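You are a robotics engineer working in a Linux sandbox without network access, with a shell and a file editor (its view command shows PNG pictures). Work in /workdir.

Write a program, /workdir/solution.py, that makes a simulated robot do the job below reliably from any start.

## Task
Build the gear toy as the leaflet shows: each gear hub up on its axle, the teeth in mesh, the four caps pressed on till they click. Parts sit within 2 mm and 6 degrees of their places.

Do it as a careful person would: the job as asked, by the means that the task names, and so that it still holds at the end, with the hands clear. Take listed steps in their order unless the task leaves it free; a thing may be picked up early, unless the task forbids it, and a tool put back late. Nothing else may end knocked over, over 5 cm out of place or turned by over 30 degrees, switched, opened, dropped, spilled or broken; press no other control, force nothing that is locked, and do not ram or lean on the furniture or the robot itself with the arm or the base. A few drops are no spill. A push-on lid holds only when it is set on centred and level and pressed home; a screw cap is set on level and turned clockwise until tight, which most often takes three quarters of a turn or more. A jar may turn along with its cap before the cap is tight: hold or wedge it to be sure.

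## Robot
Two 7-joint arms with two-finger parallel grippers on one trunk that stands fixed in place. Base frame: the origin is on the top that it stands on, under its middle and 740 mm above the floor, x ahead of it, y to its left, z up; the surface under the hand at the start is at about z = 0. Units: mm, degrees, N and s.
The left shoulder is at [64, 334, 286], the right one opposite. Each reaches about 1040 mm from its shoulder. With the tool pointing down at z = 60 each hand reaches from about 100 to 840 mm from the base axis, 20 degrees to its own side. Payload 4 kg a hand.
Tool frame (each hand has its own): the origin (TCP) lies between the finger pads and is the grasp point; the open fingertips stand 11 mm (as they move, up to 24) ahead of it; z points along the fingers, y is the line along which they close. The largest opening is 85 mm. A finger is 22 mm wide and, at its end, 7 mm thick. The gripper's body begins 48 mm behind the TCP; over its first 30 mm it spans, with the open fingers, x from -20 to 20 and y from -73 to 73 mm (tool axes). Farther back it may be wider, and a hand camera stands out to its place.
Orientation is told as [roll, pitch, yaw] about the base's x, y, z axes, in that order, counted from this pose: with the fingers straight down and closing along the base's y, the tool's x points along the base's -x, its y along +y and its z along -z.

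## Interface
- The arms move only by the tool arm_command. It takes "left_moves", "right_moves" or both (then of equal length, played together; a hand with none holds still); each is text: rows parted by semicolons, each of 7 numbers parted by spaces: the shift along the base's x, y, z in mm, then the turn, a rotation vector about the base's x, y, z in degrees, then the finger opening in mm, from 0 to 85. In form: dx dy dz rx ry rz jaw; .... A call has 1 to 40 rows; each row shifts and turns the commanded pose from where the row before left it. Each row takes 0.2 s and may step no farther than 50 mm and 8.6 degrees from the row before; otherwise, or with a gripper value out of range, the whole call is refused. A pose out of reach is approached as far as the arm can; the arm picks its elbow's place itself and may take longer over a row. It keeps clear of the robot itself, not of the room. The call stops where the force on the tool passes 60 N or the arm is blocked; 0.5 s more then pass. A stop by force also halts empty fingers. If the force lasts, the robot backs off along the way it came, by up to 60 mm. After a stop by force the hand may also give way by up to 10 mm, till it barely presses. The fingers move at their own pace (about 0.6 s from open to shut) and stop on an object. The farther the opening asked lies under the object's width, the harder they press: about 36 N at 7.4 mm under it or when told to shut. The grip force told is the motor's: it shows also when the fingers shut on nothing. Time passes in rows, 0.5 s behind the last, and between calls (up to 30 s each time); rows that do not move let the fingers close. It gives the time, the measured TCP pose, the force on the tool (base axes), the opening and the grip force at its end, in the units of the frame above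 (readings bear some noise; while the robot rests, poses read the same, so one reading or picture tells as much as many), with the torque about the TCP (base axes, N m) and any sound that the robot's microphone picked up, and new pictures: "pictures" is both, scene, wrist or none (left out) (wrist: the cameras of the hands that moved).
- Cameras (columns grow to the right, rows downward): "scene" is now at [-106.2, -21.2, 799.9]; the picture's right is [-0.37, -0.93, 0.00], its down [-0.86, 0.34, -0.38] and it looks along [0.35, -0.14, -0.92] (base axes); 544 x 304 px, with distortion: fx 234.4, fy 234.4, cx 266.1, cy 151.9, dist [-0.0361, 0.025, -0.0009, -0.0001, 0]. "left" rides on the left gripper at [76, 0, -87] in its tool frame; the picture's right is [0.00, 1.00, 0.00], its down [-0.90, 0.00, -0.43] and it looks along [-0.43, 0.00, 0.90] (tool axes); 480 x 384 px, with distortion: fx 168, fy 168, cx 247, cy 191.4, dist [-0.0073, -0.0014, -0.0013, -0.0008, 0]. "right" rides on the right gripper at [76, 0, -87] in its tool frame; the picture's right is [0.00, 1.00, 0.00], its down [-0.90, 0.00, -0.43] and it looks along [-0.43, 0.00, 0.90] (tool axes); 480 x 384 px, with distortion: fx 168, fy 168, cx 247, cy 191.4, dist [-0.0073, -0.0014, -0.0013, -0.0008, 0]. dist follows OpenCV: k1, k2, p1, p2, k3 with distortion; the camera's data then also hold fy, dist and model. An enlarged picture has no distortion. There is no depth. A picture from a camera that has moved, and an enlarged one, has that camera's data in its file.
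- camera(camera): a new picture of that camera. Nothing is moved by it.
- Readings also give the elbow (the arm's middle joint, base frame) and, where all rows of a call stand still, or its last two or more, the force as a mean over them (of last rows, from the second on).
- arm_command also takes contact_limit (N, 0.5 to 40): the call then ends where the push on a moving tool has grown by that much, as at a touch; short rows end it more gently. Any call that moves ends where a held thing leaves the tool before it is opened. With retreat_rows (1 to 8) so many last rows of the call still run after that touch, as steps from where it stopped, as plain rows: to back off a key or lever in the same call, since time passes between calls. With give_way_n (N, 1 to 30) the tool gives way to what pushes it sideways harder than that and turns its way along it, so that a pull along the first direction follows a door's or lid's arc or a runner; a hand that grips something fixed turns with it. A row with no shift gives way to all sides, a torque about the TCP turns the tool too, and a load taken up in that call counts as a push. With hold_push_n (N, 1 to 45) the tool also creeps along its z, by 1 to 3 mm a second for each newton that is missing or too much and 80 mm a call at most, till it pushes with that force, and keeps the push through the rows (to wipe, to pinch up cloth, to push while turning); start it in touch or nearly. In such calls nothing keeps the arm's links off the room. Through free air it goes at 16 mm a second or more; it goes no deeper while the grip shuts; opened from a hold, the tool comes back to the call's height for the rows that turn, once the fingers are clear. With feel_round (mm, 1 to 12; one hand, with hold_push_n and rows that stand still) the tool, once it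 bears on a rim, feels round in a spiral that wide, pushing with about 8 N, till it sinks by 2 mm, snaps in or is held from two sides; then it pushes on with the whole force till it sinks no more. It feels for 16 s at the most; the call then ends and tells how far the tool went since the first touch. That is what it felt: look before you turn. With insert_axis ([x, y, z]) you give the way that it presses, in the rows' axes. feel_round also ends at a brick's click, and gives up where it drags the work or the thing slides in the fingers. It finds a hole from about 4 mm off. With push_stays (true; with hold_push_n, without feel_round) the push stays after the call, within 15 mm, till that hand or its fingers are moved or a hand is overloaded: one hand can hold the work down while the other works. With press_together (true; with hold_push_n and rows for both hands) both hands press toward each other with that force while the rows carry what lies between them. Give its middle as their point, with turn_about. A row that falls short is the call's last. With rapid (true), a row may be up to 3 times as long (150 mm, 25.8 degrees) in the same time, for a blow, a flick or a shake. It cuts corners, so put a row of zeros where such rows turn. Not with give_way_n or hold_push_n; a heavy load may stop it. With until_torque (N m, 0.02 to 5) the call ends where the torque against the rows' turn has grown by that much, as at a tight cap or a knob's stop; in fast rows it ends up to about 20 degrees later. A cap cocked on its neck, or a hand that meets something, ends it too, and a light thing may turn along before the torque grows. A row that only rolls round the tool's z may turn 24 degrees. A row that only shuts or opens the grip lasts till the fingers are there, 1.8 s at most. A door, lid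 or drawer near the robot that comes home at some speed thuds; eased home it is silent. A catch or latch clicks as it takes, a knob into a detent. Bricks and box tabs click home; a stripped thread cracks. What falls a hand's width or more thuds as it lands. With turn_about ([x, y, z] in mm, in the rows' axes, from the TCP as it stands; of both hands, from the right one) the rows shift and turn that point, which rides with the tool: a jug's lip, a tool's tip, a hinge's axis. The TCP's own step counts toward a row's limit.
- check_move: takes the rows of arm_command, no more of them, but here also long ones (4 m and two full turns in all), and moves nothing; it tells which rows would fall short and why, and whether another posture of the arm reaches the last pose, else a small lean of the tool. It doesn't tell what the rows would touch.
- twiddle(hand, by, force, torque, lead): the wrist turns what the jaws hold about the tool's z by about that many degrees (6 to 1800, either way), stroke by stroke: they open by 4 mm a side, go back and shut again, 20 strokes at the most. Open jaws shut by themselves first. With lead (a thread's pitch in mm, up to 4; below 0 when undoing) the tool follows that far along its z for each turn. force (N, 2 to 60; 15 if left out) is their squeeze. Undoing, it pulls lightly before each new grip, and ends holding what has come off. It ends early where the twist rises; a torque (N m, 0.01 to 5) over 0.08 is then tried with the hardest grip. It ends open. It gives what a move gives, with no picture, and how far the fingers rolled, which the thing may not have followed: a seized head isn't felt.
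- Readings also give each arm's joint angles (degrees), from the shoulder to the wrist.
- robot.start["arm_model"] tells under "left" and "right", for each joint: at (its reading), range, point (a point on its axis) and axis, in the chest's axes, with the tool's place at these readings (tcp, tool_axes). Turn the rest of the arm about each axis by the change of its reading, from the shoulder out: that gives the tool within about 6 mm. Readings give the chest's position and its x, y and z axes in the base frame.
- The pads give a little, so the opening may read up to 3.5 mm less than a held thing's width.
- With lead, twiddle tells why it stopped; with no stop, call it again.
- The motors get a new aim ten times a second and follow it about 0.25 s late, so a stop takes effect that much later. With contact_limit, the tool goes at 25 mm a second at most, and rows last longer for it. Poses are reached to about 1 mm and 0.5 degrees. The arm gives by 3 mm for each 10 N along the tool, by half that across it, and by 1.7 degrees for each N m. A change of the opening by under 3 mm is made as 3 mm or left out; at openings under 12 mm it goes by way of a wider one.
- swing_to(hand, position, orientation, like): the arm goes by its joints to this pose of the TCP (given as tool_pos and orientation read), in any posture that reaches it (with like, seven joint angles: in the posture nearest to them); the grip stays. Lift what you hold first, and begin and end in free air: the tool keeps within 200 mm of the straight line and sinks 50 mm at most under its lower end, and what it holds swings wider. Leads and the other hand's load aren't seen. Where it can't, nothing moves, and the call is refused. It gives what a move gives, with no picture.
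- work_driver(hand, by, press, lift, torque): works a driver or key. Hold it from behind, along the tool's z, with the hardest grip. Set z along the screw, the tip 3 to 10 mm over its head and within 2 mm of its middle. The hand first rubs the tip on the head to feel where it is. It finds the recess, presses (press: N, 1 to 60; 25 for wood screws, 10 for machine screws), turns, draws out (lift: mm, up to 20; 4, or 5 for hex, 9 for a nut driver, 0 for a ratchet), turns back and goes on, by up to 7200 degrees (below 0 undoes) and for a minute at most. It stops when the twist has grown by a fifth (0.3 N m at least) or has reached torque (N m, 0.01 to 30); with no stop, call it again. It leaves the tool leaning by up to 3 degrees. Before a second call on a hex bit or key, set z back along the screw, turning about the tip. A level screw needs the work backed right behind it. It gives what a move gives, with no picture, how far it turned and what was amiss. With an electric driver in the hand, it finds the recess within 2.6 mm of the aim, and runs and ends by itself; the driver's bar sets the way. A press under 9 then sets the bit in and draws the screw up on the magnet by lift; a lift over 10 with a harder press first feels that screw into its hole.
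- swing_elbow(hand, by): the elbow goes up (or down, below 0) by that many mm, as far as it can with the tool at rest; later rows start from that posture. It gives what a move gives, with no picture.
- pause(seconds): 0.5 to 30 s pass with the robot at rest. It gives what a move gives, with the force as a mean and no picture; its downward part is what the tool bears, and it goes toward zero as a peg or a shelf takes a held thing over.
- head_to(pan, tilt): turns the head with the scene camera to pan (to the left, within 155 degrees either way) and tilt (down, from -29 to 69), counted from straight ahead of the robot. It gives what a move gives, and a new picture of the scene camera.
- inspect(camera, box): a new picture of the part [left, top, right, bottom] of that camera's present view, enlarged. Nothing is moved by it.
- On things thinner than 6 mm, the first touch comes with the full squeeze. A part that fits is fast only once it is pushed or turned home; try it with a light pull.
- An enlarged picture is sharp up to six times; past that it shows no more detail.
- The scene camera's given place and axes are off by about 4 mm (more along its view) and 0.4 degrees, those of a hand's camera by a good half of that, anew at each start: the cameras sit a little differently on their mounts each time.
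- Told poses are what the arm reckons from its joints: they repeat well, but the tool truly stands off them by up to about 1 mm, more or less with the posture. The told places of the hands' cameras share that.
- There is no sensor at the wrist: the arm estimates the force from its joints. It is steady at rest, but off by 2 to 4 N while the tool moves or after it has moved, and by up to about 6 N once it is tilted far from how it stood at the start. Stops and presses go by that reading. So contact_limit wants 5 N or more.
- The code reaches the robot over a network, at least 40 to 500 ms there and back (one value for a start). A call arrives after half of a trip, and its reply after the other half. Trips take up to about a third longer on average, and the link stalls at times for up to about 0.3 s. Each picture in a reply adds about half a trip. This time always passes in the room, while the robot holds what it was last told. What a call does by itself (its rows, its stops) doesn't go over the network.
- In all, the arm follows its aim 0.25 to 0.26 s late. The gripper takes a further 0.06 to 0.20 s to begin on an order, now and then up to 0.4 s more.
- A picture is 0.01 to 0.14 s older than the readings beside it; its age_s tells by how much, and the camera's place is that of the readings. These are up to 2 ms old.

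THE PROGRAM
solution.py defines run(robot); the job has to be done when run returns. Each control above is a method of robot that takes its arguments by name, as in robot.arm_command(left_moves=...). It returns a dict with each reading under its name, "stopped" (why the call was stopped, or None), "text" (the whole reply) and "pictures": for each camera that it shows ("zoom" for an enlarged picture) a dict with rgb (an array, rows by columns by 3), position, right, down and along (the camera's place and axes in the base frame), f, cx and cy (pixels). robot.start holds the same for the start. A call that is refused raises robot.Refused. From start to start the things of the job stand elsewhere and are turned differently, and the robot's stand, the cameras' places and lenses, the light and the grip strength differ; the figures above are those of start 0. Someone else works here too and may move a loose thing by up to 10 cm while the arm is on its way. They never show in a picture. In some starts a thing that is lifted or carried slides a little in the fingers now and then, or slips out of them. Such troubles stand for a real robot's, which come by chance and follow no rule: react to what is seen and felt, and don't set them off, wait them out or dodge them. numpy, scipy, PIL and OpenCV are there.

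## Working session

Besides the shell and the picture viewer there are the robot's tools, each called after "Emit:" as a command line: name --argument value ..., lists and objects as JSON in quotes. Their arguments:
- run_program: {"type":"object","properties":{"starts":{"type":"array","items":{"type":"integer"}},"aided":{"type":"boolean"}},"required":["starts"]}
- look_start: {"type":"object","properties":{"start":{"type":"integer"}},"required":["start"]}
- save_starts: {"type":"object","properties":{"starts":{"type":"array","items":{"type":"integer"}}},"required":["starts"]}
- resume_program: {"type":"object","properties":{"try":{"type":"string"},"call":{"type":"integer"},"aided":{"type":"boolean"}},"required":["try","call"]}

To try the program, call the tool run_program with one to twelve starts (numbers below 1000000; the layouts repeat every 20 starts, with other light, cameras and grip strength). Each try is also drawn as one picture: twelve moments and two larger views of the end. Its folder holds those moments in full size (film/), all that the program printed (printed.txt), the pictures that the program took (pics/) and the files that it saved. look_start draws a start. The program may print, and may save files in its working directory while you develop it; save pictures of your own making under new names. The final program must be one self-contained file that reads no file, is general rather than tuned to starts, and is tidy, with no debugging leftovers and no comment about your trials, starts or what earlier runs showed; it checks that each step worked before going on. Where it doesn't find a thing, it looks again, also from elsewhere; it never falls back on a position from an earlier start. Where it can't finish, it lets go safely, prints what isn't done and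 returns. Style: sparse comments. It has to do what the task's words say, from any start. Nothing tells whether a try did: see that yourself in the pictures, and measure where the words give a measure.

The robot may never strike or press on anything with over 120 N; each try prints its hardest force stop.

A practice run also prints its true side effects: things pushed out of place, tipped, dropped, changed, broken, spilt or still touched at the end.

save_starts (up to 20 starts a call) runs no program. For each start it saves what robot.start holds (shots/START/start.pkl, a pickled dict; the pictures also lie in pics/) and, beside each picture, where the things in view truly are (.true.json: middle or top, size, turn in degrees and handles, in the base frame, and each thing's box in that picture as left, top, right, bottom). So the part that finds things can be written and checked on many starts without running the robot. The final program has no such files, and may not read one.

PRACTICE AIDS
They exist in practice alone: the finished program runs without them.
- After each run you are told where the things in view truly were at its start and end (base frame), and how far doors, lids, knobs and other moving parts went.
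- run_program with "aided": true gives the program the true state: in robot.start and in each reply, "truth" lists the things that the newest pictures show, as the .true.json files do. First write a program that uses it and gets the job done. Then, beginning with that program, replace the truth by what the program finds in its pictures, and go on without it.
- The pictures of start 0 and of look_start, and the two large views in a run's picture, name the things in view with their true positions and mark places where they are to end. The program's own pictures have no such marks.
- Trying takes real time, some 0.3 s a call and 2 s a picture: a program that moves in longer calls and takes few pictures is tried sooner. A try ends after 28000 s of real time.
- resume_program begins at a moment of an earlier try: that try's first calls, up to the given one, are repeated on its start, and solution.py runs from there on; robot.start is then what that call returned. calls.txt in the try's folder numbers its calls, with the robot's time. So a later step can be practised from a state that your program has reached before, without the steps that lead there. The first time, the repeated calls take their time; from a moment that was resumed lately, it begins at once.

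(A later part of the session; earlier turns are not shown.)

```bash
cd /workdir && sed -n 1,520p solution.py
```

```text
"""Builds the gear toy: red, yellow, blue and green gear in mesh, then the four caps."""
from collections import Counter, namedtuple
from contextlib import suppress
from functools import cache
from itertools import permutations, product

import cv2
import numpy as np
from scipy import ndimage as ndi
from scipy.optimize import least_squares
from scipy.spatial.distance import cdist
from scipy.spatial.transform import Rotation

# The kit, in mm. A part's origin is the middle of its underside.
COLOURS = ("red", "yellow", "blue", "green")
TEETH = {"red": 22, "yellow": 13, "blue": 19, "green": 16}
MODULE, PLATE, HUB_R, HUB_TOP, HOLE_R, HUB_FLATS = 3.0, 6.0, 11.0, 20.0, 4.25, 16
CRANK_AT, CRANK_R, CRANK_TOP = 23.0, 5.5, 33.0
CRANK = (CRANK_AT, 0), CRANK_R, CRANK_TOP
CAP_R, CAP_TOP = 8.5, 17.0
CAP_PROFILE = ((8.5, 0.0), (8.5, 14.0), (5.0, 17.0))
CAP_RESTS = np.array([0, 90, 139.5, 180])
BOARD_HALF, BOARD_TOP, BOARD_CORNER = np.array([112.5, 60.0]), 20.0, 14.0
AXLES = {"red": (-60.6, -5.9), "yellow": (-15.82, 22.08), "blue": (23.75, -5.62), "green": (69.48, 20.78)}
AXLE_R, AXLE_TOP, WASHER_R, SEAT = 4.0, 52.0, 9.15, 22.0
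CAP_SEAT = 43.5
LEAFLET_HALF, LEAFLET_DEPTH, LEAFLET_TOP, LEAFLET_LEAN = 210.0, 195.0, 265.0, np.radians(28)

# The robot.
TIP = 24.0
WRIST = 310.0
UPPER_ARM, FOREARM = 421.0, 314.0
MAST_R, FOOT_R = 35.0, 52.0
DOWN = np.diag([-1.0, 1.0, -1.0])
X, Y, Z = np.eye(3)

# Heights: the lowest that a swing may go, a carried part's underside, and the hand's look from above its grip.
SWING_FLOOR, CARRY, HOVER = 61.0, 68.0, 90.0


class Setback(Exception):
    """A step did not work; the job goes on from a fresh look."""


class NoWay(Setback):
    """An arm does not get to a pose; other poses may do."""


def unit(v):
    return v / np.maximum(np.linalg.norm(v, axis=-1, keepdims=True), 1e-9)


def wrap(angle, period=360.0):
    return (angle + period / 2) % period - period / 2


def bearing(v):
    return np.degrees(np.arctan2(v[1], v[0]))


def turn(axis, degrees=1.0):
    return cv2.Rodrigues(np.radians(degrees) * np.asarray(axis, float))[0]


def tipped(heading, degrees):
    """The rotation that leans the vertical toward a heading."""
    return turn(turn(Z, heading)[:, 1], degrees)


def rotvec(rot):
    return Rotation.from_matrix(rot).as_rotvec(degrees=True)


def ring(radius, z, angles):
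    """Points of a level circle, and their counter-clockwise tangents."""
    radius, z, angles = np.broadcast_arrays(radius, z, angles)
    c, s = np.cos(angles), np.sin(angles)
    return np.stack([radius * c, radius * s, z], -1), np.stack([-s, c, 0 * c], -1)


def around(n):
    return np.linspace(0, 2 * np.pi, n, endpoint=False)


class Pose:
    def __init__(self, pos=(0, 0, 0), rot=np.eye(3)):
        self.pos, self.rot = np.array(pos, float), np.array(rot, float)

    @staticmethod
    def level(xy, z=0.0, yaw=0.0):
        return Pose((xy[0], xy[1], z), turn(Z, yaw))

    def __matmul__(self, other):
        return Pose(self.apply(other.pos), self.rot @ other.rot)

    def apply(self, points):
        return np.asarray(points, float) @ self.rot.T + self.pos

    def inverse(self):
        return Pose(-self.rot.T @ self.pos, self.rot.T)

    def shifted(self, by):
        return Pose(self.pos + by, self.rot)

    def at_height(self, z):
        return Pose((*self.xy, z), self.rot)

    def turned(self, degrees):
        return Pose(self.pos, turn(Z, degrees) @ self.rot)

    def distance(self, other):
        return np.linalg.norm(self.pos - other.pos)

    def angle(self, other):
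        return np.linalg.norm(rotvec(self.rot @ other.rot.T))

    @property
    def axis(self):
        return self.rot[:, 2]

    @property
    def xy(self):
        return self.pos[:2]

    @property
    def z(self):
        return self.pos[2]

    @property
    def yaw(self):
        return bearing(self.rot[:, 0])

    @property
    def tilt(self):
        return np.degrees(np.arccos(np.clip(self.rot[2, 2], -1, 1)))


CAMERA_MOUNT = Pose((75.7, 0, -87.6), turn(Y, -25.5) @ turn(Z, 90))


def tool_pose(pos, yaw, lean=0.0):
    """Fingers down; a positive lean moves the wrist away from the camera's side."""
    return Pose(pos, turn(Z, yaw) @ turn(Y, lean) @ DOWN)


# RGB weights that rise on a colour and vanish on grey; EITHER_WAY takes any change of colour.
TINTS = {"red": (1, -1, 0), "yellow": (0, 1, -1), "blue": (-0.5, -0.5, 1), "green": (-0.5, 1, -0.5)}
BRIGHT, WOOD, EITHER_WAY = (0.33, 0.33, 0.33), (1, 0, -1), (0, 0, 0)
HUES = {"red": (0, 16), "yellow": (47, 13), "blue": (218, 22), "green": (132, 35)}

# Swaps the two faces of a gear's plate.
FLIP = Pose(PLATE * Z, turn(X, 180))

# How far a fit may stray from its guess: three shifts and three turns.
BOARD_FREE, LEAFLET_FREE = (15, 15, 1.5, 0.15, 0.15, 6), (15, 30, 3, 0.4, 3, 3)
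ON_TABLE, TUMBLED = (9, 9, 2.0, 0.3, 0.3, 9), (9, 9, 15, 10, 10, 9)
GEAR_IN_HAND, CAP_IN_HAND = (3, 1, 3, 1, 8, 3), (0.3, 1, 4, 0.1, 2, 0.1)

# How far a cap's edges are looked for, round by round.
ROUGH, CLOSE_UP = (6, 4, 3, 2, 1.2, 0.8), (3, 2, 1.2, 0.8, 0.5)

Edges = namedtuple("Edges", "points tangents tints")
Matches = namedtuple("Matches", "view points pixels normals tried")
Fit = namedtuple("Fit", "pose share matches")


def box(low, high):
    return np.array([[x, y, z] for x in (low[0], high[0]) for y in (low[1], high[1]) for z in (low[2], high[2])], float)


def drum(radius, bottom, top, xy=(0, 0)):
    return ring(radius, np.array([[bottom], [top]]), around(20))[0].reshape(-1, 3) + (*xy, 0)


class View:
    """A picture with its camera's pose, and the solids known to stand in front of the work."""

    def __init__(self, picture, error=Pose(), screens=()):
        self.image = picture["rgb"].astype(np.float32)
        self.f, self.centre = picture["f"], np.array([picture["cx"], picture["cy"]])
        self.told = Pose(picture["position"], Rotation.from_matrix(
            np.array([picture["right"], picture["down"], picture["along"]]).T).as_matrix())
        self.pose = self.told @ error
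        self.screens = list(screens)
        self.size = np.array(self.image.shape[1::-1])

    def local(self, points):
        return (points - self.pose.pos) @ self.pose.rot

    def project(self, points):
        q = self.local(points)
        return q[..., :2] / np.maximum(q[..., 2:], 1.0) * self.f + self.centre

    def sample(self, pixels):
        pixels = np.clip(pixels, -9, 9999).astype(np.float32)
        return cv2.remap(self.image, pixels[..., 0], pixels[..., 1], cv2.INTER_LINEAR)

    def cut(self, solid):
        """The piece of a convex solid that lies ahead of the camera."""
        depth = self.local(solid)[:, 2] - 20
        ahead, behind = solid[depth > 0], solid[depth <= 0]
        share = depth[depth > 0, None] / (depth[depth > 0, None] - depth[depth <= 0])
        return np.vstack([ahead, *(ahead[:, None] + share[..., None] * (behind - ahead[:, None]))])

    def in_line(self, point, z):
        """Where the line of sight through a point is at a given height."""
        return point + (point - self.pose.pos) * (z - point[2]) / (point[2] - self.pose.z)

    def shows(self, points, solids=(), margin=3):
        """Which points lie within the picture and are not covered by a convex solid."""
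        free = np.full(self.size[::-1], 255, np.uint8)
        for solid in (*self.screens, *solids):
            ahead = self.cut(solid)
            if len(ahead):
                hull = cv2.convexHull(self.project(ahead).astype(np.int32))
                cv2.fillConvexPoly(free, hull, 0)
                cv2.polylines(free, [hull], True, 0, 2 * margin)
        pixels = self.project(points)
        inside = ((pixels > margin) & (pixels < self.size - 1 - margin)).all(-1)
        u, v = np.moveaxis(np.where(inside[..., None], pixels, 0).astype(int), -1, 0)
        return inside & (free[v, u] > 0)

    def scale(self, point):
        return self.f / max(self.local(point)[2], 1.0)


class Plan:
    """A view redrawn as a map of a level plane, with colours relative to the table's grey."""

    def __init__(self, view, z, low, high, step=1.0):
        self.low, self.step, self.z = np.array(low, float), step, z
        x, y = np.meshgrid(np.arange(low[0], high[0], step), np.arange(low[1], high[1], step), indexing="ij")
        points = np.stack([x, y, np.full_like(x, z)], -1)
        self.valid = view.shows(points, margin=1)
        rgb = view.sample(view.project(points)) + 4
        seen = rgb[self.valid] if self.valid.any() else np.ones((1, 3))
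        grey = np.median(seen[seen.sum(1) >= 0.4 * np.percentile(seen.sum(1), 80)], 0)
        self.rgb = np.where(self.valid[..., None], rgb / grey, 1).astype(np.float32)
        self.hue, self.saturation, self.value = cv2.split(cv2.cvtColor(self.rgb, cv2.COLOR_RGB2HSV))

    def place(self, index):
        return np.r_[self.low + self.step * np.array(index), self.z]

    def coloured(self, colour, least=0.4):
        middle, spread = HUES[colour]
        least += 0.2 * (colour == "yellow")
        return (np.abs(wrap(self.hue - middle)) < spread) & (self.saturation > least) & (self.value > 0.25)

    def shifter(self, layer, reach):
        """A function that gives the layer as seen at an offset from each cell."""
        pad = int(reach / self.step) + 2
        padded = np.pad(layer.astype(np.float32), pad, mode="edge")

        def shifted(offset):
            i, j = np.rint(np.asarray(offset[:2]) / self.step).astype(int) + pad
            return padded[i:i + layer.shape[0], j:j + layer.shape[1]]
        return shifted

    def best_pose(self, score, yaws):
        best = -np.inf, None
        for yaw in yaws:
            scores = score(turn(Z, yaw))
            index = np.unravel_index(scores.argmax(), scores.shape)
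            if scores[index] > best[0]:
                best = scores[index], Pose.level(self.place(index), 0, yaw)
        return best


def edges(points, tangents, tint):
    """Edge points; seen from the camera, the tinted side lies to the left of the tangents."""
    points, tangents = points.reshape(-1, 3), tangents.reshape(-1, 3)
    return Edges(points, tangents, np.tile(np.float32(tint), (len(points), 1)))


def kept(part, keep):
    return Edges(*(column[keep] for column in part))


def join(parts):
    return Edges(*(np.concatenate(column) for column in zip(*parts)))


def pitch_radius(colour):
    return MODULE * TEETH[colour] / 2


def tip_radius(colour):
    return pitch_radius(colour) + MODULE


def crank_solid():
    return drum(CRANK_R, PLATE, CRANK_TOP, (CRANK_AT, 0))


def gear_solids(colour):
    solids = [drum(tip_radius(colour), 0, PLATE), drum(HUB_R, PLATE, HUB_TOP)]
    return solids + [crank_solid()] * (colour == "red")


def cap_solid():
    radii, heights = np.array(CAP_PROFILE).T
    return ring(radii[:, None], heights[:, None], around(48))[0].reshape(-1, 3)


def facing(view, pose, xy=(0, 0)):
    eye = pose.inverse().apply(view.pose.pos)
    return np.radians(bearing(eye[:2] - xy)), np.linalg.norm(eye[:2] - xy)


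def hub_edges(view, pose, colour, xy=(0, 0), z=0.0):
    """The two arcs where the hub's dark side meets the coloured faces."""
    toward, distance = facing(view, pose, xy)
    angles = toward + np.linspace(-1.1, 1.1, 20 if distance > 35 else 0)
    top, tangents = ring(HUB_R, HUB_TOP, angles)
    foot = ring(HUB_R, PLATE, angles)[0]
    return edges(np.stack([top, foot]) + (*xy, z), np.stack([tangents, -tangents]), TINTS[colour])


def tooth_edges(colour, z):
    n, pitch, pressure = TEETH[colour], pitch_radius(colour), np.radians(25)

    def half_width(radius):
        angle = np.arccos(np.minimum(pitch * np.cos(pressure) / radius, 1))
        return 2.08 / pitch + np.tan(pressure) - pressure - np.tan(angle) + angle

    radii, teeth = pitch + np.array([-2.0, -0.5, 1.0, 2.2]), around(n)[:, None]
    parts = [edges(*ring(pitch - 1.25 * MODULE, z, teeth + np.pi / n), TINTS[colour])]
    for side in (1, -1):
        a, b = (ring(r, z, teeth + side * half_width(r))[0] for r in (radii, radii - 0.01 * side))
        parts.append(edges(a, unit(b - a), TINTS[colour]))
    return join(parts)


def hole_edges(colour, z):
    points, tangents = ring(HOLE_R, z, around(20))
    return edges(points, -tangents, TINTS[colour])


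def shows_underside(view, pose):
    return (view.pose.pos - pose.pos) @ pose.axis < 0


def gear_model(colour, on_axle=False, covers=()):
    teeth = tooth_edges(colour, PLATE)
    face = join([teeth, hole_edges(colour, PLATE)])
    underside = Edges(FLIP.apply(face.points), face.tangents @ FLIP.rot.T, face.tints)

    def model(view, pose):
        if shows_underside(view, pose):
            return kept(underside, view.shows(pose.apply(underside.points), covers))
        tall = [pose.apply(solid) for solid in gear_solids(colour)[1:]]
        hub = join([hub_edges(view, pose, colour)] + [hole_edges(colour, HUB_TOP)] * (not on_axle))
        return join([kept(teeth, view.shows(pose.apply(teeth.points), [*tall, *covers])),
                     kept(hub, view.shows(pose.apply(hub.points), tall[1:]))])
    return model


def outline_edges(view, pose, solid, tint, count=60):
    """The silhouette of a convex solid."""
    pixels = view.project(pose.apply(solid))
    order = cv2.convexHull(pixels.astype(np.float32), clockwise=True, returnPoints=False).ravel()
    order = np.r_[order, order[0]]
    length = np.r_[0, np.cumsum(np.linalg.norm(np.diff(pixels[order], axis=0), axis=1))]
    marks = (np.arange(count) + 0.5) / count * length[-1]
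    a, b = (np.stack([np.interp(marks + d, length, solid[order, k]) for k in range(3)], 1)
            for d in (0, 0.002 * length[-1]))
    return edges(a, unit(b - a), tint)


def cap_model(tint):
    solid = cap_solid()

    def model(view, pose):
        parts = [outline_edges(view, pose, solid, tint)]
        if unit(view.pose.pos - pose.pos) @ pose.axis < -0.3:
            parts.append(edges(*ring(HOLE_R, 0, around(20)), BRIGHT))
        parts = join(parts)
        return kept(parts, view.shows(pose.apply(parts.points)))
    return model


def board_outline(z, spacing=8.0):
    parts = []
    for k in range(4):
        along, out = turn(Z, 90 * k)[:, :2].T
        half = abs(along[:2] @ BOARD_HALF) - BOARD_CORNER - 2
        steps = np.linspace(-half, half, int(2 * half / spacing))[:, None]
        points = steps * along - out * abs(out[:2] @ BOARD_HALF) + z * Z
        parts.append(edges(points, np.tile(along, (len(points), 1)), BRIGHT))
    return join(parts)


def axle_pose(colour, z=SEAT, yaw=0.0):
    return Pose.level(AXLES[colour], z, yaw)


def board_model(gears, caps):
    """The board with what sits on it; gears maps a colour to its turn on the board."""
    outline = board_outline(BOARD_TOP)
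    solids = {c: [drum(AXLE_R, SEAT, AXLE_TOP, AXLES[c])] for c in COLOURS}
    for colour, yaw in gears.items():
        solids[colour] += [axle_pose(colour, SEAT, yaw).apply(solid) for solid in gear_solids(colour)]
    for colour in caps:
        solids[colour].append(axle_pose(colour, CAP_SEAT).apply(cap_solid()))

    def model(view, pose):
        parts = [(outline, sum(solids.values(), []))]
        for colour, xy in AXLES.items():
            covers = [solid for c in COLOURS if c != colour for solid in solids[c]]
            if colour in gears:
                covers += solids["red"][3:4] * (colour == "red")
                parts.append((hub_edges(view, pose, colour, xy, SEAT), covers))
            else:
                points, tangents = ring(WASHER_R, SEAT - 0.4, around(32))
                parts.append((edges(points + (*xy, 0), tangents, TINTS[colour]), covers + solids[colour]))
            if colour not in caps:
                pin = np.vstack([drum(AXLE_R, SEAT, AXLE_TOP - 1, xy), drum(AXLE_R - 1, SEAT, AXLE_TOP, xy)])
                side = outline_edges(view, pose, pin, EITHER_WAY, 60)
                lowest = CAP_SEAT + 2 if colour in gears else SEAT + 12
                parts.append((kept(side, side.points[:, 2] > lowest), []))
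        return join(kept(part, view.shows(pose.apply(part.points), map(pose.apply, covers))) for part, covers in parts)
    return model


def match(view, model, pose, reach):
    """Looks across each edge of the model, reach mm either way, for the edge in the picture."""
    points, tangents, tints = model(view, pose)
    pixels = view.project(pose.apply(points))
    if len(points) < 8:
        return Matches(view, points[:0], pixels[:0], pixels[:0], len(points))
    along = unit(view.project(pose.apply(points + 0.05 * tangents)) - pixels)
    normals = np.stack([-along[:, 1], along[:, 0]], 1)
    scale = view.scale(pose.pos)
    reach = max(reach * scale, 2.5)
    steps = np.arange(-np.ceil(reach) - 3, np.ceil(reach) + 3.1, 0.5)
    across = pixels[:, None] + steps[:, None] * normals[:, None]
    profile = np.mean([view.sample(across + k * along[:, None]) for k in (-1, 0, 1)], 0)
    slope = ndi.gaussian_filter1d(profile, 2.0, axis=1, order=1, mode="nearest") * 2
    fall = np.where(tints.any(1)[:, None], -(slope * tints[:, None]).sum(2), np.linalg.norm(slope, axis=2) / 1.7)
    peaks = (fall[:, 1:-1] > fall[:, :-2]) & (fall[:, 1:-1] >= fall[:, 2:]) & (np.abs(steps[1:-1]) <= reach)
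    best = (peaks * fall[:, 1:-1] * (1 - 0.5 * np.abs(steps[1:-1]) / reach)).argmax(1)
    rows = np.arange(len(points))
    before, top, after = (fall[rows, best + k] for k in range(3))
    found = peaks[rows, best] & (top > 1.5) & (top > 0.12 * np.percentile(top, 75))
    found &= ((across > 0) & (across < view.size - 1)).all((1, 2))
    offset = steps[best + 1] + 0.25 * (before - after) / np.minimum(before - 2 * top + after, -1e-6)
    return Matches(view, points[found], (pixels + offset[:, None] * normals)[found], normals[found], len(points))


def misses(matches, pose):
    return ((matches.view.project(pose.apply(matches.points)) - matches.pixels) * matches.normals).sum(1)


def nudged(pose, twist):
    return Pose(pose.pos + twist[:3], turn(twist[3:]) @ pose.rot)


def fit(views, model, guess, freedom, reaches, frame=np.eye(3)):
    """The pose at which the model's edges lie best on the pictures; the freedom counts in the given frame."""
    pose = guess
    stiffness = np.kron(np.eye(2), frame).T / np.array(freedom)[:, None]
    for reach in reaches:
        found = [match(view, model, pose, reach) for view in views]
        for narrowing in (0.5, 0.3, 0.2, 0.2):
            stray = np.r_[pose.pos - guess.pos, rotvec(pose.rot @ guess.rot.T)]
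            normal, pull = stiffness.T @ stiffness, stiffness.T @ stiffness @ stray
            for m in found:
                miss = misses(m, pose)
                jac = np.stack([misses(m, nudged(pose, 0.01 * e)) - miss for e in np.eye(6)], 1) / 0.01
                spread = max(narrowing * reach * m.view.scale(pose.pos), 0.7)
                weight = 1 / (1 + (miss / spread) ** 2) ** 2 * min(1, 60 / max(len(miss), 1)) / 0.3
                normal += jac.T @ (jac * weight[:, None])
                pull += jac.T @ (miss * weight)
            pose = nudged(pose, -np.linalg.solve(normal, pull))
    hits = sum((np.abs(misses(m, pose)) < max(1.2, 0.3 * m.view.scale(pose.pos))).sum() for m in found)
    return Fit(pose, hits / max(sum(m.tried for m in found), 30), found)


def tooth_search(view, colour, guess, reach, covers=()):
    """Shifts and turns a gear within its plane to where its teeth stand out best; also tells how well."""
    n, pitch = TEETH[colour], pitch_radius(colour)
    angles = around(6 * n)
    circle = ring(pitch + np.array([[-1.5], [0.5]]), PLATE, angles)[0].reshape(-1, 3)
    grid = np.arange(-reach, reach + 0.1, 1.0)
    shifts = np.array([(x, y, 0) for x in grid for y in grid])
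    points = guess.apply(shifts[:, None] + circle)
    tint = view.sample(view.project(points)) @ np.float32(TINTS[colour])
    seen = view.shows(points, covers)
    tint = (tint - (tint * seen).sum(1, keepdims=True) / np.maximum(seen.sum(1, keepdims=True), 1)) * seen
    wave = tint @ np.tile(np.exp(1j * n * angles), 2)
    best = np.abs(wave).argmax()
    return guess @ Pose.level(shifts[best], 0, np.degrees(np.angle(wave[best])) / n), abs(wave[best])


def crank_search(view, pose):
    """Turns the red gear by whole teeth till its crank lies on the one in the picture."""
    options = [pose @ Pose.level((0, 0), 0, yaw) for yaw in np.degrees(around(TEETH["red"]))]
    knob = np.vstack([drum(3.5, z, z + 4, (CRANK_AT, 0)) for z in (14, 22, 28)])
    points = np.array([option.apply(knob) for option in options])
    r, g, b = np.moveaxis(np.log(view.sample(view.project(points)) + 8), -1, 0)
    wood = np.clip(np.minimum(g - b, 0.45 - np.abs(r - g - 0.25)), -0.1, 0.3)
    return options[(wood * view.shows(points)).mean(1).argmax()]


def fit_gear(view, colour, guess, reach, freedom=ON_TABLE, on_axle=False, covers=(), held_by=None, known=False):
    """Finds a gear near a guess; of a known or held gear, the guess has the crank right."""
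    face = FLIP if shows_underside(view, guess) else Pose()
    pose = tooth_search(view, colour, guess @ face, reach, covers)[0] @ face
    if colour == "red" and not (known or held_by or face is FLIP):
        pose = crank_search(view, pose)
    return fit([view], gear_model(colour, on_axle, covers), pose, freedom, (2.0, 1.2, 0.8, 0.6), (held_by or pose).rot)


def best_of(fits):
    return max(fits, key=lambda f: f.share)


def tumbled_gear_fits(view, colour, spot):
    """Tries a gear either side up, at many slopes and heights on the line of sight through a spot."""
    slopes = [np.eye(3)] + [tipped(heading, slope) for slope in (12, 24, 36, 48, 60, 75, 90)
```

```bash
cd /workdir && sed -n 520,1120p solution.py
```

```text
    slopes = [np.eye(3)] + [tipped(heading, slope) for slope in (12, 24, 36, 48, 60, 75, 90)
                            for heading in range(0, 360, 30 if slope < 60 else 15)]
    starts = [tooth_search(view, colour, Pose(view.in_line(spot, z) - PLATE * rot[:, 2], rot), 12)
              for z in (14, 36) for rot in slopes]
    starts.sort(key=lambda start: -start[1])
    rough = [fit_gear(view, colour, pose @ face, 1, TUMBLED) for pose, _ in starts[:10] for face in (Pose(), FLIP)]
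    return [fit_gear(view, colour, f.pose, 1, TUMBLED) for f in rough]


def colour_spots(plan, colour):
    area = np.pi * pitch_radius(colour) ** 2
    mask = cv2.morphologyEx(plan.coloured(colour).astype(np.uint8), cv2.MORPH_CLOSE, np.ones((7, 7)))
    _, _, stats, centres = cv2.connectedComponentsWithStats(mask)
    sizes = stats[1:, 4] * plan.step ** 2
    return [plan.place(centre[::-1]) for size, centre in zip(sizes, centres[1:]) if 0.25 * area < size < 2.4 * area]


def wood_spots(plan):
    """Places of cap-sized spots that are more wood-coloured than what lies round them."""
    r, g, b = cv2.split(np.log(cv2.GaussianBlur(plan.rgb, (0, 0), 2.5 / plan.step)))
    warm = r - b
    beside = plan.shifter(warm, 21)
    contrast = warm - np.sort([beside(p) for p in ring(20, 0, around(12))[0]], 0)[-3]
    contrast *= (g - b > 0.3 * warm) & (g - b < 0.85 * warm) & (warm < 1.2) & (plan.value > 0.3)
    contrast = cv2.GaussianBlur(np.maximum(contrast, 0), (0, 0), 3 / plan.step)
    peaks = (contrast > 0.1) & (contrast == ndi.maximum_filter(contrast, int(15 / plan.step)))
    return [plan.place(index) for index in np.argwhere(peaks)]


def spots_of(plan, kind):
    return wood_spots(plan) if kind == "cap" else colour_spots(plan, kind)


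def fit_cap(views, guess, depth, reaches):
    turns = (10, 10, 15) if 5 < guess.tilt < 175 else (0.1, 0.1, 0.1)
    fits = [fit(views, cap_model(tint), guess, (9, 9, depth, *turns), reaches) for tint in (WOOD, EITHER_WAY)]
    found = fits[1] if fits[1].share > fits[0].share + 0.1 else fits[0]
    return found._replace(share=found.share - min(2 * stray_dark(views[-1], found.pose), 0.2))


def stray_dark(view, pose):
    """The share of a cap's face in the picture that is as dark as its hole, but lies elsewhere."""
    grid = np.array(list(product(np.linspace(-1, 1, 9), repeat=2)))
    sight = unit(pose.apply(CAP_R * Z) - view.pose.pos)
    across = unit(np.cross(sight, view.pose.rot[:, 0]))
    points = pose.apply(CAP_R * Z) + 7.5 * grid[np.hypot(*grid.T) <= 1] @ [across, np.cross(sight, across)]
    red = view.sample(view.project(points)[None])[0, :, 0]
    dark = red < 0.3 * np.percentile(red, 80)
    if sight @ pose.axis > 0.1:
        dark &= np.linalg.norm(np.cross(points - pose.pos, sight), axis=1) > HOLE_R + 1
    return dark.mean()


def tumbled_cap_fits(view, spot, floors):
    """Tries a cap in each way that it can rest, on floors of given heights."""
    turns = [tipped(heading, tilt) for tilt in CAP_RESTS for heading in (range(0, 360, 30) if tilt % 180 else [0])]
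    starts = [Pose(view.in_line(spot, floor + CAP_R) - CAP_R * rot[:, 2], rot) for floor in floors for rot in turns]
    return [fit_cap([view], start, 1.5, ROUGH) for start in starts]


def fit_upright(view, kind, spot):
    if kind == "cap":
        return fit_cap([view], Pose.level(spot), 1.0, ROUGH)
    return fit_gear(view, kind, Pose.level(spot), 9)


def find_board(view, low, high):
    plan = Plan(view, BOARD_TOP, low, high, 3.0)
    light = plan.shifter(np.log(plan.rgb.mean(2)), 140)
    tinted = {c: plan.shifter(ndi.maximum_filter(plan.coloured(c, 0.25), 5), 140) for c in COLOURS}
    points, tangents, _ = board_outline(0, 18)
    outward = np.cross(tangents, Z)

    def score(rot):
        steps = [np.clip(light(rot @ (p - 5 * n)) - light(rot @ (p + 6 * n)), 0, 0.15) for p, n in zip(points, outward)]
        colours = [tinted[c](rot @ (*AXLES[c], 0)) for c in COLOURS]
        return np.mean(steps, 0) / 0.15 + 0.5 * np.mean(colours, 0)

    return plan.best_pose(score, range(0, 360, 4))


def leaflet_model(view, pose):
    """The foot and the sides of the leaflet's face."""
    slope = turn(Y, np.degrees(LEAFLET_LEAN)) @ Z
    foot, side = np.linspace(-0.95, 0.95, 30)[:, None] * LEAFLET_HALF * Y, np.linspace(10, 200, 15)[:, None] * slope
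    lines = (foot, -Y), (side - LEAFLET_HALF * Y, slope), (side + LEAFLET_HALF * Y, -slope)
    outline = join(edges(points, np.tile(along, (len(points), 1)), BRIGHT) for points, along in lines)
    return kept(outline, view.shows(pose.apply(outline.points)))


def find_leaflet(view, low, high):
    """Fits the leaflet to a light edge with print behind it; the origin is the middle of its foot."""
    plan = Plan(view, 0, low, high, 3.0)
    grey = np.log(plan.rgb.mean(2))
    detail = np.abs(grey - ndi.median_filter(grey, 9)) * ndi.binary_erosion(plan.valid, iterations=4)
    light, printed = plan.shifter(grey, 290), plan.shifter(np.minimum(ndi.uniform_filter(detail, 25) / 0.04, 1), 290)
    across, beyond = np.linspace(-200, 200, 21), LEAFLET_HALF + np.arange(10, 60, 10)

    def score(rot):
        def lightest(xs, y):
            return np.max([light(rot @ (x, y, 0)) for x in xs], 0)

        def step(ys):
            return np.clip([lightest((3, 7), y) - lightest((-4, -14), y) for y in ys], 0, 0.1).mean(0) / 0.1

        edge = step(across) - 0.25 * step(beyond) - 0.25 * step(-beyond)
        return edge * np.mean([printed(rot @ (70, y, 0)) for y in across[2:-2:2]], 0)

    return fit([view], leaflet_model, plan.best_pose(score, np.arange(-21, 22, 1.5))[1], LEAFLET_FREE, (25, 12, 6, 4))


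Posture = namedtuple("Posture", "elbow wrist span twist bend roll")


def fingertip(width):
    return np.interp(width, (25, 50, 85), (TIP, 20.8, 10.7))


def hand_solids(width):
    """The convex pieces of the gripper that its camera sees, in the tool's frame."""
    tip, y = fingertip(width), width / 2
    finger = [box((-11, y, tip - 38), (11, y + 7, tip)), box((-8, y, tip - 38), (8, y + 15, tip - 5)),
              np.vstack([box((-15, y + 3, tip - 50), (15, y + 27, tip - 33)), box((-20, 6, -75), (20, 68, -62))])]
    return [box((-36, -42, -80), (36, 42, -62)), *finger, *(solid * (1, -1, 1) for solid in finger)]


@cache
def hand_spheres(width):
    """Rows of x, y, z and radius that fill the fingers, the body and the camera."""
    tip, y = fingertip(width), width / 2
    finger = [(x, y + thick, tip - up, 0) for x in np.linspace(-11, 11, 5) for thick in (0, 7) for up in (0, 9, 19, 30)]
    finger += [(0, y + 7, tip - up, 8) for up in (13, 21, 29)] + [(0, y + 13, tip - 45, 16), (0, y / 2 + 31, -66, 22)]
    body = [(0, 0, -back, 46) for back in (105, 145, 195, 250, WRIST)] + [(81, 0, -98, 28)]
    return np.vstack([finger, np.array(finger) * (1, -1, 1, 1), body])


def placed(pose, spheres):
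    return np.c_[pose.apply(spheres[:, :3]), spheres[:, 3]]


class Camera:
    def __init__(self, robot, name, picture):
        self.robot, self.name = robot, name
        self.whole = View(picture)
        self.error = Pose()

    def zoom(self, points, screens=(), moved=Pose()):
        """An enlarged picture of some points; moved is how the camera has gone since its first picture."""
        pixels = self.whole.project(moved.inverse().apply(points))
        low = np.clip(pixels.min(0), 0, self.whole.size - 24)
        high = np.clip(pixels.max(0), low + 24, self.whole.size)
        reply = self.robot.inspect(camera=self.name, box=[int(v) for v in (*low, *high)])
        return View(reply["pictures"]["zoom"], self.error, screens)


class Arm:
    def __init__(self, robot, side):
        self.robot, self.side = robot, side
        start = robot.start
        model = start["arm_model"][side]
        chest = Pose(start["chest position"], np.array(start["chest axes"]).T)
        self.points, self.axes = chest.apply(model["point"]), np.array(model["axis"]) @ chest.rot.T
        self.zero = np.array(model["at"])
        self.zero_pose = chest @ Pose(model["tcp"], np.array(model["tool_axes"]).T)
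        self.shoulder = np.array([*self.points[0, :2], self.points[1, 2]])
        self.outward = np.sign(self.shoulder[1])
        self.roll_sign = np.sign(self.axes[6] @ self.zero_pose.rot[:, 2])
        self.offset, self.offsets = np.zeros(3), {}
        self.clicked = False
        self.read(start)
        self.aim = self.pose
        self.jaw = min(round(self.width), 85)
        self.camera = Camera(robot, side, start["pictures"][side])
        self.agree_with(self.camera.whole)
        spot = self.shoulder + turn(Z, 35 * self.outward) @ (420, 0, 0)
        self.parked = self.upright((*spot[:2], 340), 180 + 90 * self.outward)
        self.upper_arm = np.linspace(self.shoulder, self.posture(self.parked).elbow, 12)
        self.calibrated = False
        self.load = self.taken = None
        self.barred, self.blocked = [], []

    def read(self, reply):
        rpy = Rotation.from_euler("xyz", reply[self.side + "_orientation"], degrees=True)
        self.reading = tuple(reply[self.side + "_tool_pos"])
        self.pose = Pose(self.reading + self.offset, rpy.as_matrix() @ DOWN)
        self.force = np.array(reply[self.side + "_force"])
        self.width = reply[self.side + "_width"]
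        self.joints = np.array(reply[self.side + "_joint angles"])
        self.stopped, self.text = reply["stopped"], reply["text"]
        self.clicked |= "snap" in self.text

    def agree_with(self, view):
        """The camera's told place stands a little off the tool's reading; poses are kept in the camera's terms."""
        self.pose = view.told @ CAMERA_MOUNT.inverse()
        self.offsets[self.reading] = self.pose.pos - self.reading
        offset = np.mean(list(self.offsets.values())[-6:], 0)
        self.aim, self.offset = self.aim.shifted(offset - self.offset), offset

    def zoom(self, points, screens=()):
        screens = [*screens, *(self.pose.apply(solid) for solid in hand_solids(self.width))]
        view = self.camera.zoom(points, screens, self.pose @ CAMERA_MOUNT @ self.camera.whole.told.inverse())
        self.agree_with(view)
        return view

    def held(self):
        return Part(self.load.kind, self.pose @ self.load.pose)

    def azimuth(self, pos):
        return bearing(pos[:2] - self.shoulder[:2])

    def upright(self, pos, roll):
        return tool_pose(pos, self.azimuth(np.asarray(pos)) + roll)

    def posture(self, pose):
        """How the arm holds a pose with its elbow straight up; the last joint's roll runs from 0 to 360."""
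        fingers = pose.axis
        wrist = pose.pos - WRIST * fingers
        span = np.linalg.norm(wrist - self.shoulder)
        along = (wrist - self.shoulder) / span
        foot = (span ** 2 + UPPER_ARM ** 2 - FOREARM ** 2) / (2 * span)
        elbow = self.shoulder + foot * along + np.sqrt(max(UPPER_ARM ** 2 - foot ** 2, 0)) * unit(Z - along[2] * along)
        forearm, side = unit(wrist - elbow), unit(np.cross(Z, along))
        hinge = np.cross(forearm, fingers)
        twist, bend = bearing((hinge @ side, fingers @ side)), bearing((forearm @ fingers, np.linalg.norm(hinge)))
        roll = bearing((hinge @ pose.rot[:, 1], -hinge @ pose.rot[:, 0]))
        return Posture(elbow, wrist, span, twist, bend, roll % 360)

    def wound(self, pose):
        """How far the last joint is from the middle of its range."""
        return abs(self.posture(pose).roll - 180)

    def reaches(self, pose, spare=0.0):
        if any(np.linalg.norm(pose.xy - bar.xy) < 30 and pose.axis @ bar.axis > 0.994 and pose.angle(bar) < 40
               for bar in self.barred) or any(np.linalg.norm(pose.xy - xy) < 60 for xy in self.blocked):
            return False
        p = self.posture(pose)
        return (250 + spare < p.span < 722 - spare and abs(p.twist) < 120 and 12 < p.bend < 112
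                and abs(p.roll - 180) < 168 - 2 * spare)

    def spheres(self, pose, width):
        p = self.posture(pose)
        forearm = np.linspace(np.r_[p.elbow, 45], np.r_[p.wrist, 45], 6)
        return np.vstack([placed(pose, hand_spheres(round(width))), forearm])

    def forward(self, joints):
        link, points, axes = Pose(), [], []
        for point, axis, angle in zip(self.points, self.axes, joints - self.zero):
            points.append(link.apply(point))
            axes.append(link.rot @ axis)
            rot = turn(axis, angle)
            link = link @ Pose(point - rot @ point, rot)
        return link @ self.zero_pose, np.array(points), np.array(axes)

    def solve(self, pose):
        """Joint angles for a pose, with the elbow up."""
        p = self.posture(pose)
        heading = self.azimuth(p.wrist)
        upper, fore = np.array([p.elbow - self.shoulder, p.wrist - p.elbow]) @ turn(Z, heading)
        slopes = bearing(upper[[2, 0]]), bearing(fore[[2, 0]])
        signs = np.sign([self.axes[0, 2], self.axes[4] @ (self.points[5] - self.points[3])])
        joints = np.array([signs[0] * heading, slopes[0], 0, (slopes[1] - slopes[0]) % 360,
                           signs[1] * p.twist, p.bend, self.roll_sign * (180 - p.roll)])
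        free = [0, 1, 3, 4, 5, 6]
        for _ in range(8):
            tool, points, axes = self.forward(joints)
            error = np.r_[(pose.pos - tool.pos) / 300, np.radians(rotvec(pose.rot @ tool.rot.T))]
            jac = np.hstack([np.cross(axes, tool.pos - points) / 300, axes]).T[:, free]
            joints[free] += np.degrees(np.linalg.solve(jac.T @ jac + 1e-3 * np.eye(6), jac.T @ error))
        return joints

    def command(self, rows, **options):
        text = ";".join(" ".join(f"{v:.3f}" for v in (*row, self.jaw)) for row in rows)
        self.read(self.robot.arm_command(**{self.side + "_moves": text}, **options))

    def move(self, goal, step=25.0, **options):
        """Goes along a straight line; False if the arm was stopped or fell short."""
        start = self.aim
        shift, spin = goal.pos - start.pos, rotvec(goal.rot @ start.rot.T)
        count = min(int(max(np.linalg.norm(shift) / step, np.linalg.norm(spin) / 6)) + 1, 39)
        self.command([np.r_[shift, spin] / count] * count + [np.zeros(6)], **options)
        sprung = np.linalg.norm(self.force) > 6
        if not self.stopped and self.pose.distance(goal) < (18 if sprung else 4):
            self.aim = goal
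            return True
        self.aim = self.pose
        if "on the row's line" in self.text and np.linalg.norm(spin) < 1:
            self.aim = goal.shifted(unit(shift) * ((self.pose.pos - goal.pos) @ unit(shift)))
        return False

    def strays(self, start, end):
        """Whether a swing between two sets of joint angles takes the tool far off its straight line."""
        way = np.array([self.forward(joints)[0].pos for joints in np.linspace(start, end, 9)])
        aside = cdist(way, np.linspace(way[0], way[-1], 30)).min(1)
        return aside.max() > 185 or way[:, 2].min() < way[[0, -1], 2].min() - 18

    def swing(self, goal):
        """Goes by the joints, in as many stages as it takes; False if the arm does not arrive."""
        for count in (1, 2, 3, 4):
            stages = np.linspace(self.joints, self.solve(goal), count + 1)
            if not any(map(self.strays, stages, stages[1:])):
                break
        poses = [*(self.forward(joints)[0] for joints in stages[1:-1]), goal]
        return all(map(self.swing_stage, poses, stages[1:]))

    def swing_stage(self, pose, joints):
        rpy = Rotation.from_matrix(pose.rot @ DOWN).as_euler("xyz", degrees=True)
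        try:
            self.read(self.robot.swing_to(hand=self.side, position=(pose.pos - self.offset).tolist(),
                                          orientation=rpy.tolist(), like=joints.tolist()))
        except self.robot.Refused:
            return False
        arrived = not self.stopped and self.pose.distance(pose) < 3
        self.aim = pose if arrived else self.pose
        return arrived

    def back_off(self):
        """Gives way to what the tool bears on; False if it bears on nothing."""
        bears = np.linalg.norm(self.force) > 12
        if bears:
            self.move(self.pose.shifted(20 * unit(self.force)))
        return bears

    def push(self, force):
        self.command([np.zeros(6)] * 15, hold_push_n=force)
        self.aim = self.pose

    def grip(self, opening):
        self.jaw = opening
        self.command([np.zeros(6)] * 2)


class Part(namedtuple("Part", "kind pose")):
    """A cap, or a gear of some colour."""

    @property
    def radius(self):
        return radius_of(self.kind)

    @property
    def solids(self):
        return [self.pose.apply(solid) for solid in ([cap_solid()] if self.kind == "cap" else gear_solids(self.kind))]

    @property
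    def bottom(self):
        return np.vstack(self.solids)[:, 2].min()

    @property
    def middle(self):
        return self.pose.apply((CAP_R if self.kind == "cap" else PLATE / 2) * Z)

    @property
    def by_rim(self):
        """An overturned gear is gripped by its teeth, any other by its hub."""
        return self.kind != "cap" and self.pose.tilt > 75

    @property
    def lying(self):
        """Whether it can be gripped only across its slope."""
        return (self.kind == "cap" or self.by_rim) and 20 < self.pose.tilt < 168

    @property
    def width(self):
        return 2 * (self.radius if self.kind == "cap" or self.by_rim else HUB_R)

    @property
    def opening(self):
        return min(self.width + 18, 85)

    @property
    def footing(self):
        """The frame in which it is gripped; this turns only with parts that have to be gripped a certain way."""
        pose = self.pose
        if self.kind == "cap" or self.by_rim:
            pose = Pose.level(self.middle, self.middle[2] - CAP_R * (not self.by_rim), bearing(pose.axis) * self.lying)
        elif pose.tilt < 4:
            pose = Pose.level(pose.xy, pose.z, pose.yaw * (self.kind == "red"))
        elif self.kind != "red":
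            pose = Pose(pose.pos, tipped(bearing(pose.axis), pose.tilt))
        return pose.at_height(0) if pose.z < 4 and pose.tilt < 4 else pose

    def stands_like(self, other, within):
        a, b = self.footing, other.footing
        return a.distance(b) < within and a.angle(b) < 10 and abs(self.pose.tilt - other.pose.tilt) < 20

    def shows_to(self, tool):
        """A gear is not made out edge on."""
        return self.kind == "cap" or abs(unit((tool @ CAMERA_MOUNT).pos - self.middle) @ self.pose.axis) > 0.4

    def hold(self, yaw, lean=0.0):
        """The tool's pose for a grip, relative to the footing."""
        tool, slope = tool_pose((0, 0, 0), yaw, lean), np.sin(np.radians(lean))
        lowest = 2.5 if self.kind == "cap" else PLATE + 2
        tips = 9 * tool.axis if self.by_rim else turn(Z, yaw) @ (-8 * slope, 0, lowest + 11 * abs(slope))
        return tool.shifted(tips - fingertip(self.width) * tool.axis)

    def grip_yaws(self):
        """A hub creeps round in the fingers till they lie on two of its flats; the crank marks those of the red one."""
        if self.lying:
            return 0, 180, -10, 10, 170, 190
        return np.degrees(around(HUB_FLATS * (1 if self.kind == "red" else 2)))

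    def squared(self):
        """Where the shutting fingers bring a part that is given in the tool's frame."""
        axis = self.pose.axis
        rot = turn(np.cross(axis, unit(axis * (1, 0, 1))), np.degrees(1)) @ self.pose.rot
        part = Part(self.kind, Pose(rot=rot))
        return Part(self.kind, part.pose.shifted(self.middle * (1, 0, 1) - part.middle))

    def settled(self):
        """How it comes to rest on the table when it is let go so."""
        tilt, heading = self.pose.tilt, bearing(self.pose.axis)
        rests = CAP_RESTS[1:] if self.kind == "cap" else [180]
        final = 0 if tilt < righting_tilt(self.kind) + 1 else min(rests, key=lambda rest: abs(rest - tilt))
        part = Part(self.kind, Pose(rot=tipped(heading, final - tilt) @ self.pose.rot))
        return Part(self.kind, part.pose.shifted((*(self.middle - part.middle)[:2], -part.bottom)))

    def gap(self, spheres):
        posts = [((0, 0), CAP_R, CAP_TOP)]
        if self.kind != "cap":
            posts = [((0, 0), self.radius, PLATE), ((0, 0), HUB_R, HUB_TOP)] + [CRANK] * (self.kind == "red")
        local = placed(self.pose.inverse(), spheres)
        return min(gap_to_post(local, *post) for post in posts)


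def radius_of(kind):
    return CAP_R if kind == "cap" else tip_radius(kind)


def righting_tilt(kind):
    """The steepest tilt from which a part that is let go on the table falls upright."""
    return 28 if kind == "cap" else 70


def gap_to_post(spheres, xy, radius, top):
    beside, beyond = np.linalg.norm(spheres[:, :2] - xy, axis=1) - radius, np.abs(spheres[:, 2] - top / 2) - top / 2
    return (np.maximum(beside, beyond) - spheres[:, 3]).min(initial=np.inf)


class Room:
    """What is known to stand where, and how much room that leaves."""

    def __init__(self, arms):
        self.arms = arms
        self.leaflet = self.board = None
        self.gears, self.caps, self.home, self.loose = {}, set(), set(), []
        self.doubted = []
        self.half_width = 470.0

    def other(self, arm):
        return self.arms[arm is self.arms[0]]

    def fitted(self):
        return [*(Part(c, self.board @ axle_pose(c, SEAT, yaw)) for c, yaw in self.gears.items()),
                *(Part("cap", self.board @ axle_pose(c, CAP_SEAT)) for c in self.caps)]

    def axle_solids(self):
        return [self.board.apply(drum(AXLE_R + 1, SEAT, AXLE_TOP, xy)) for xy in AXLES.values()]

    def screens(self):
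        """All that is known to hide loose parts, or to look like one."""
        washers = [self.board.apply(drum(WASHER_R, BOARD_TOP, SEAT, xy)) for xy in AXLES.values()]
        return [self.leaflet_solid(), *washers, *self.axle_solids(), *(s for p in self.fitted() for s in p.solids)]

    def missing(self):
        kinds = [c for c in COLOURS if c not in self.gears] + ["cap"] * (4 - len(self.caps))
        for part in self.loose:
            if part.kind in kinds:
                kinds.remove(part.kind)
        return kinds

    def wall(self):
        return self.leaflet.pos[0] + LEAFLET_DEPTH

    def admits(self, part):
        """Whether something seen may be a missing part: it is on the table, and is not one that is known."""
        xy = part.middle[:2]
        return (part.kind in self.missing() and xy[0] < self.wall() - 15
                and all(np.linalg.norm(xy - p.middle[:2]) > 12 for p in self.loose if p.kind == part.kind))

    def doubts(self, part):
        return any(np.linalg.norm(part.middle[:2] - xy) < 15 for xy in self.doubted)

    def beyond_board(self, point):
        return (np.abs(self.board.inverse().apply(point)[:2]) - BOARD_HALF).max()

    def oddity(self, part):
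        """How much it counts against a fit that a part would not stay so."""
        if part.kind == "cap":
            afloat = min(abs(part.bottom - z) for z in self.floors(part.middle, "cap"))
            return min(np.abs(CAP_RESTS - part.pose.tilt).min() / 100 + max(afloat - 1.5, 0) / 30, 0.15)
        points = np.vstack(part.solids[:2])
        lowest = points[points[:, 2] < points[:, 2].min() + 3]
        rests = any(abs(point[2] - z) < 4 for point in lowest[::3] for z in self.floors(point, part.kind))
        return 0.15 * (not rests) + 0.03 * part.by_rim

    def floors(self, point, kind):
        """The heights of what a part may rest on near a point."""
        beyond = self.beyond_board(point)
        gears = [p.pose.z + PLATE for p in (*self.loose, *self.fitted())
                 if p.kind not in ("cap", kind) and np.linalg.norm(p.pose.xy - point[:2]) < p.radius + 12]
        return {z for z, near in ((0.0, beyond > -8), (BOARD_TOP, beyond < 20)) if near} | set(np.round(gears))

    def leaflet_solid(self):
        foot = box((-4, -LEAFLET_HALF - 4, 0), (LEAFLET_DEPTH, LEAFLET_HALF + 4, 0))
        ridge = LEAFLET_TOP * np.tan(LEAFLET_LEAN)
        top = box((ridge, -LEAFLET_HALF, LEAFLET_TOP), (LEAFLET_DEPTH, LEAFLET_HALF, LEAFLET_TOP))
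        return self.leaflet.apply(np.vstack([foot, top]))

    def tall_gap(self, arm, spheres):
        """The distance to the mast, the shoulders, the parked arm, the leaflet, the wall and what stands aside."""
        x, y, z, radius = spheres.T
        gaps = [gap_to_post(spheres, (0, 0), MAST_R, 760), gap_to_post(spheres, (0, 0), FOOT_R, 40),
                (cdist(self.other(arm).upper_arm, spheres[:, :3]) - radius).min() - FOOT_R - 10]
        for shoulder in (each.shoulder[:2] for each in self.arms):
            gaps.append(gap_to_post(spheres, shoulder, FOOT_R, 330))
            gaps.append(gap_to_post(spheres[z > 100], shoulder, FOOT_R + 15, 345))
        beside = self.half_width - np.abs(y) if self.leaflet else -np.inf
        gaps.append((np.maximum(beside, z - LEAFLET_TOP - 20) - radius).min())
        if self.leaflet:
            gaps.append(self.wall() - (x + radius).max())
            x, y, z, radius = placed(self.leaflet.inverse(), spheres).T
            sides = z * np.sin(LEAFLET_LEAN) - x * np.cos(LEAFLET_LEAN), np.abs(y) - LEAFLET_HALF, z - LEAFLET_TOP
            gaps.append((np.max(sides, 0) - radius).min() - 4)
        return min(gaps)

    def low_gap(self, spheres, but_at=None):
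        """The distance to the board and the parts, but for those that stand at the given place."""
        x, y, z, radius = placed(self.board.inverse(), spheres).T
        gaps = [(np.max([np.abs(x) - BOARD_HALF[0], np.abs(y) - BOARD_HALF[1], z - BOARD_TOP], 0) - radius).min()]

        def spared(xy):
            return but_at is not None and np.linalg.norm(xy - but_at) < 6

        axles = [(self.board @ axle_pose(c)).xy for c in COLOURS]
        gaps += [gap_to_post(spheres, xy, AXLE_R, AXLE_TOP) for xy in axles if not spared(xy)]
        for part in (*self.loose, *self.fitted()):
            if not spared(part.middle[:2]):
                gaps.append(part.gap(spheres))
            elif part.kind == "red":
                gaps.append(gap_to_post(placed(part.pose.inverse(), spheres), *CRANK))
        return min(gaps)

    def has_room(self, arm, pose, width, spare):
        """Whether an arm reaches a pose above the kit with something to spare."""
        return arm.reaches(pose, 0.7 * spare) and self.tall_gap(arm, arm.spheres(pose, width)) > spare

    def gap(self, arm, pose, width, but_at=None):
        spheres = arm.spheres(pose, width)
        if (spheres[:, 2] - spheres[:, 3]).min() < 0.5:
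            return -np.inf
        return min(self.tall_gap(arm, spheres), self.low_gap(spheres, but_at))

    def sweeps_clear(self, arm, start, end):
        """Whether a swing between two sets of joint angles stays above the kit and clear of the rest."""
        for joints in np.linspace(start, end, int(np.abs(end - start).max() / 4) + 3)[1:-1]:
            pose = arm.forward(joints)[0]
            spheres = arm.spheres(pose, arm.width)
            if arm.load:
                points = np.vstack(Part(arm.load.kind, pose @ arm.load.pose).solids)[::2]
                spheres = np.vstack([spheres, np.c_[points, np.zeros(len(points))]])
            if (spheres[:, 2] - spheres[:, 3]).min() < SWING_FLOOR or self.tall_gap(arm, spheres) < 0:
                return False
        return True

    def routes(self, arm, goal):
        """Clear series of swings to a pose, the shortest first."""
        start, first, last = arm.pose, arm.joints, arm.solve(goal)
        if self.sweeps_clear(arm, first, last):
            yield [goal]
        heights = {min(max(start.z, goal.z) + rise, 360) for rise in (0, 50, 250)}
        stops = [pose.at_height(z) for pose in (start, goal) for z in heights if z > pose.z + 5]
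        rolls = {np.clip(arm.posture(pose).roll, 20, 340) for pose in (start, goal)}
        stops += [arm.upright((x, y * arm.outward, z), roll) for x, y in ((290, 0), (360, 300))
                  for z in (min(heights), max(heights)) for roll in rolls]
        stops = [start, goal, *filter(arm.reaches, stops)]
        joints = [first, last, *map(arm.solve, stops[2:])]
        lengths = np.array([[np.linalg.norm(a - b) + 15 for a in joints] for b in joints])
        is_clear = cache(lambda i, j: self.sweeps_clear(arm, joints[i], joints[j]))
        ways = [(0, *vias, 1) for n in (1, 2, 3) for vias in permutations(range(2, len(stops)), n)]
        for way in sorted(ways, key=lambda w: lengths[w[:-1], w[1:]].sum()):
            if all(is_clear(i, j) for i, j in zip(way, way[1:])):
                yield [stops[i] for i in way[1:]]


Grasp = namedtuple("Grasp", "cost arm hold direct")
Seating = namedtuple("Seating", "cost tool look")
LEANS = (0, 8, 16, 24, 32, 45, 57, 68)
MIDFIELD = np.array([330, 0, 0])
SEARCH_PLACES = np.array([(160, 350), (160, -350), (380, 300), (380, -300), (150, 120), (150, -120), (370, 0)])


def rests(kind, hold, width):
    """Poses over the origin in which a held part may be let go on the table, as pairs of cost and pose.

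    The cost counts the grips that it will still take to stand it upright, its tilt and the hand's."""
    options, overturned = [], (90, 110, 140) if kind == "cap" else (180,)
    for tilt in (*np.linspace(0, righting_tilt(kind), 8), *overturned):
        rest = Pose(rot=tipped(bearing(hold.axis), tilt))
        steep = 180 - (rest @ hold).tilt
        if steep < 72:
            hand, bottom = placed(rest @ hold, hand_spheres(round(width))), Part(kind, rest).bottom
```

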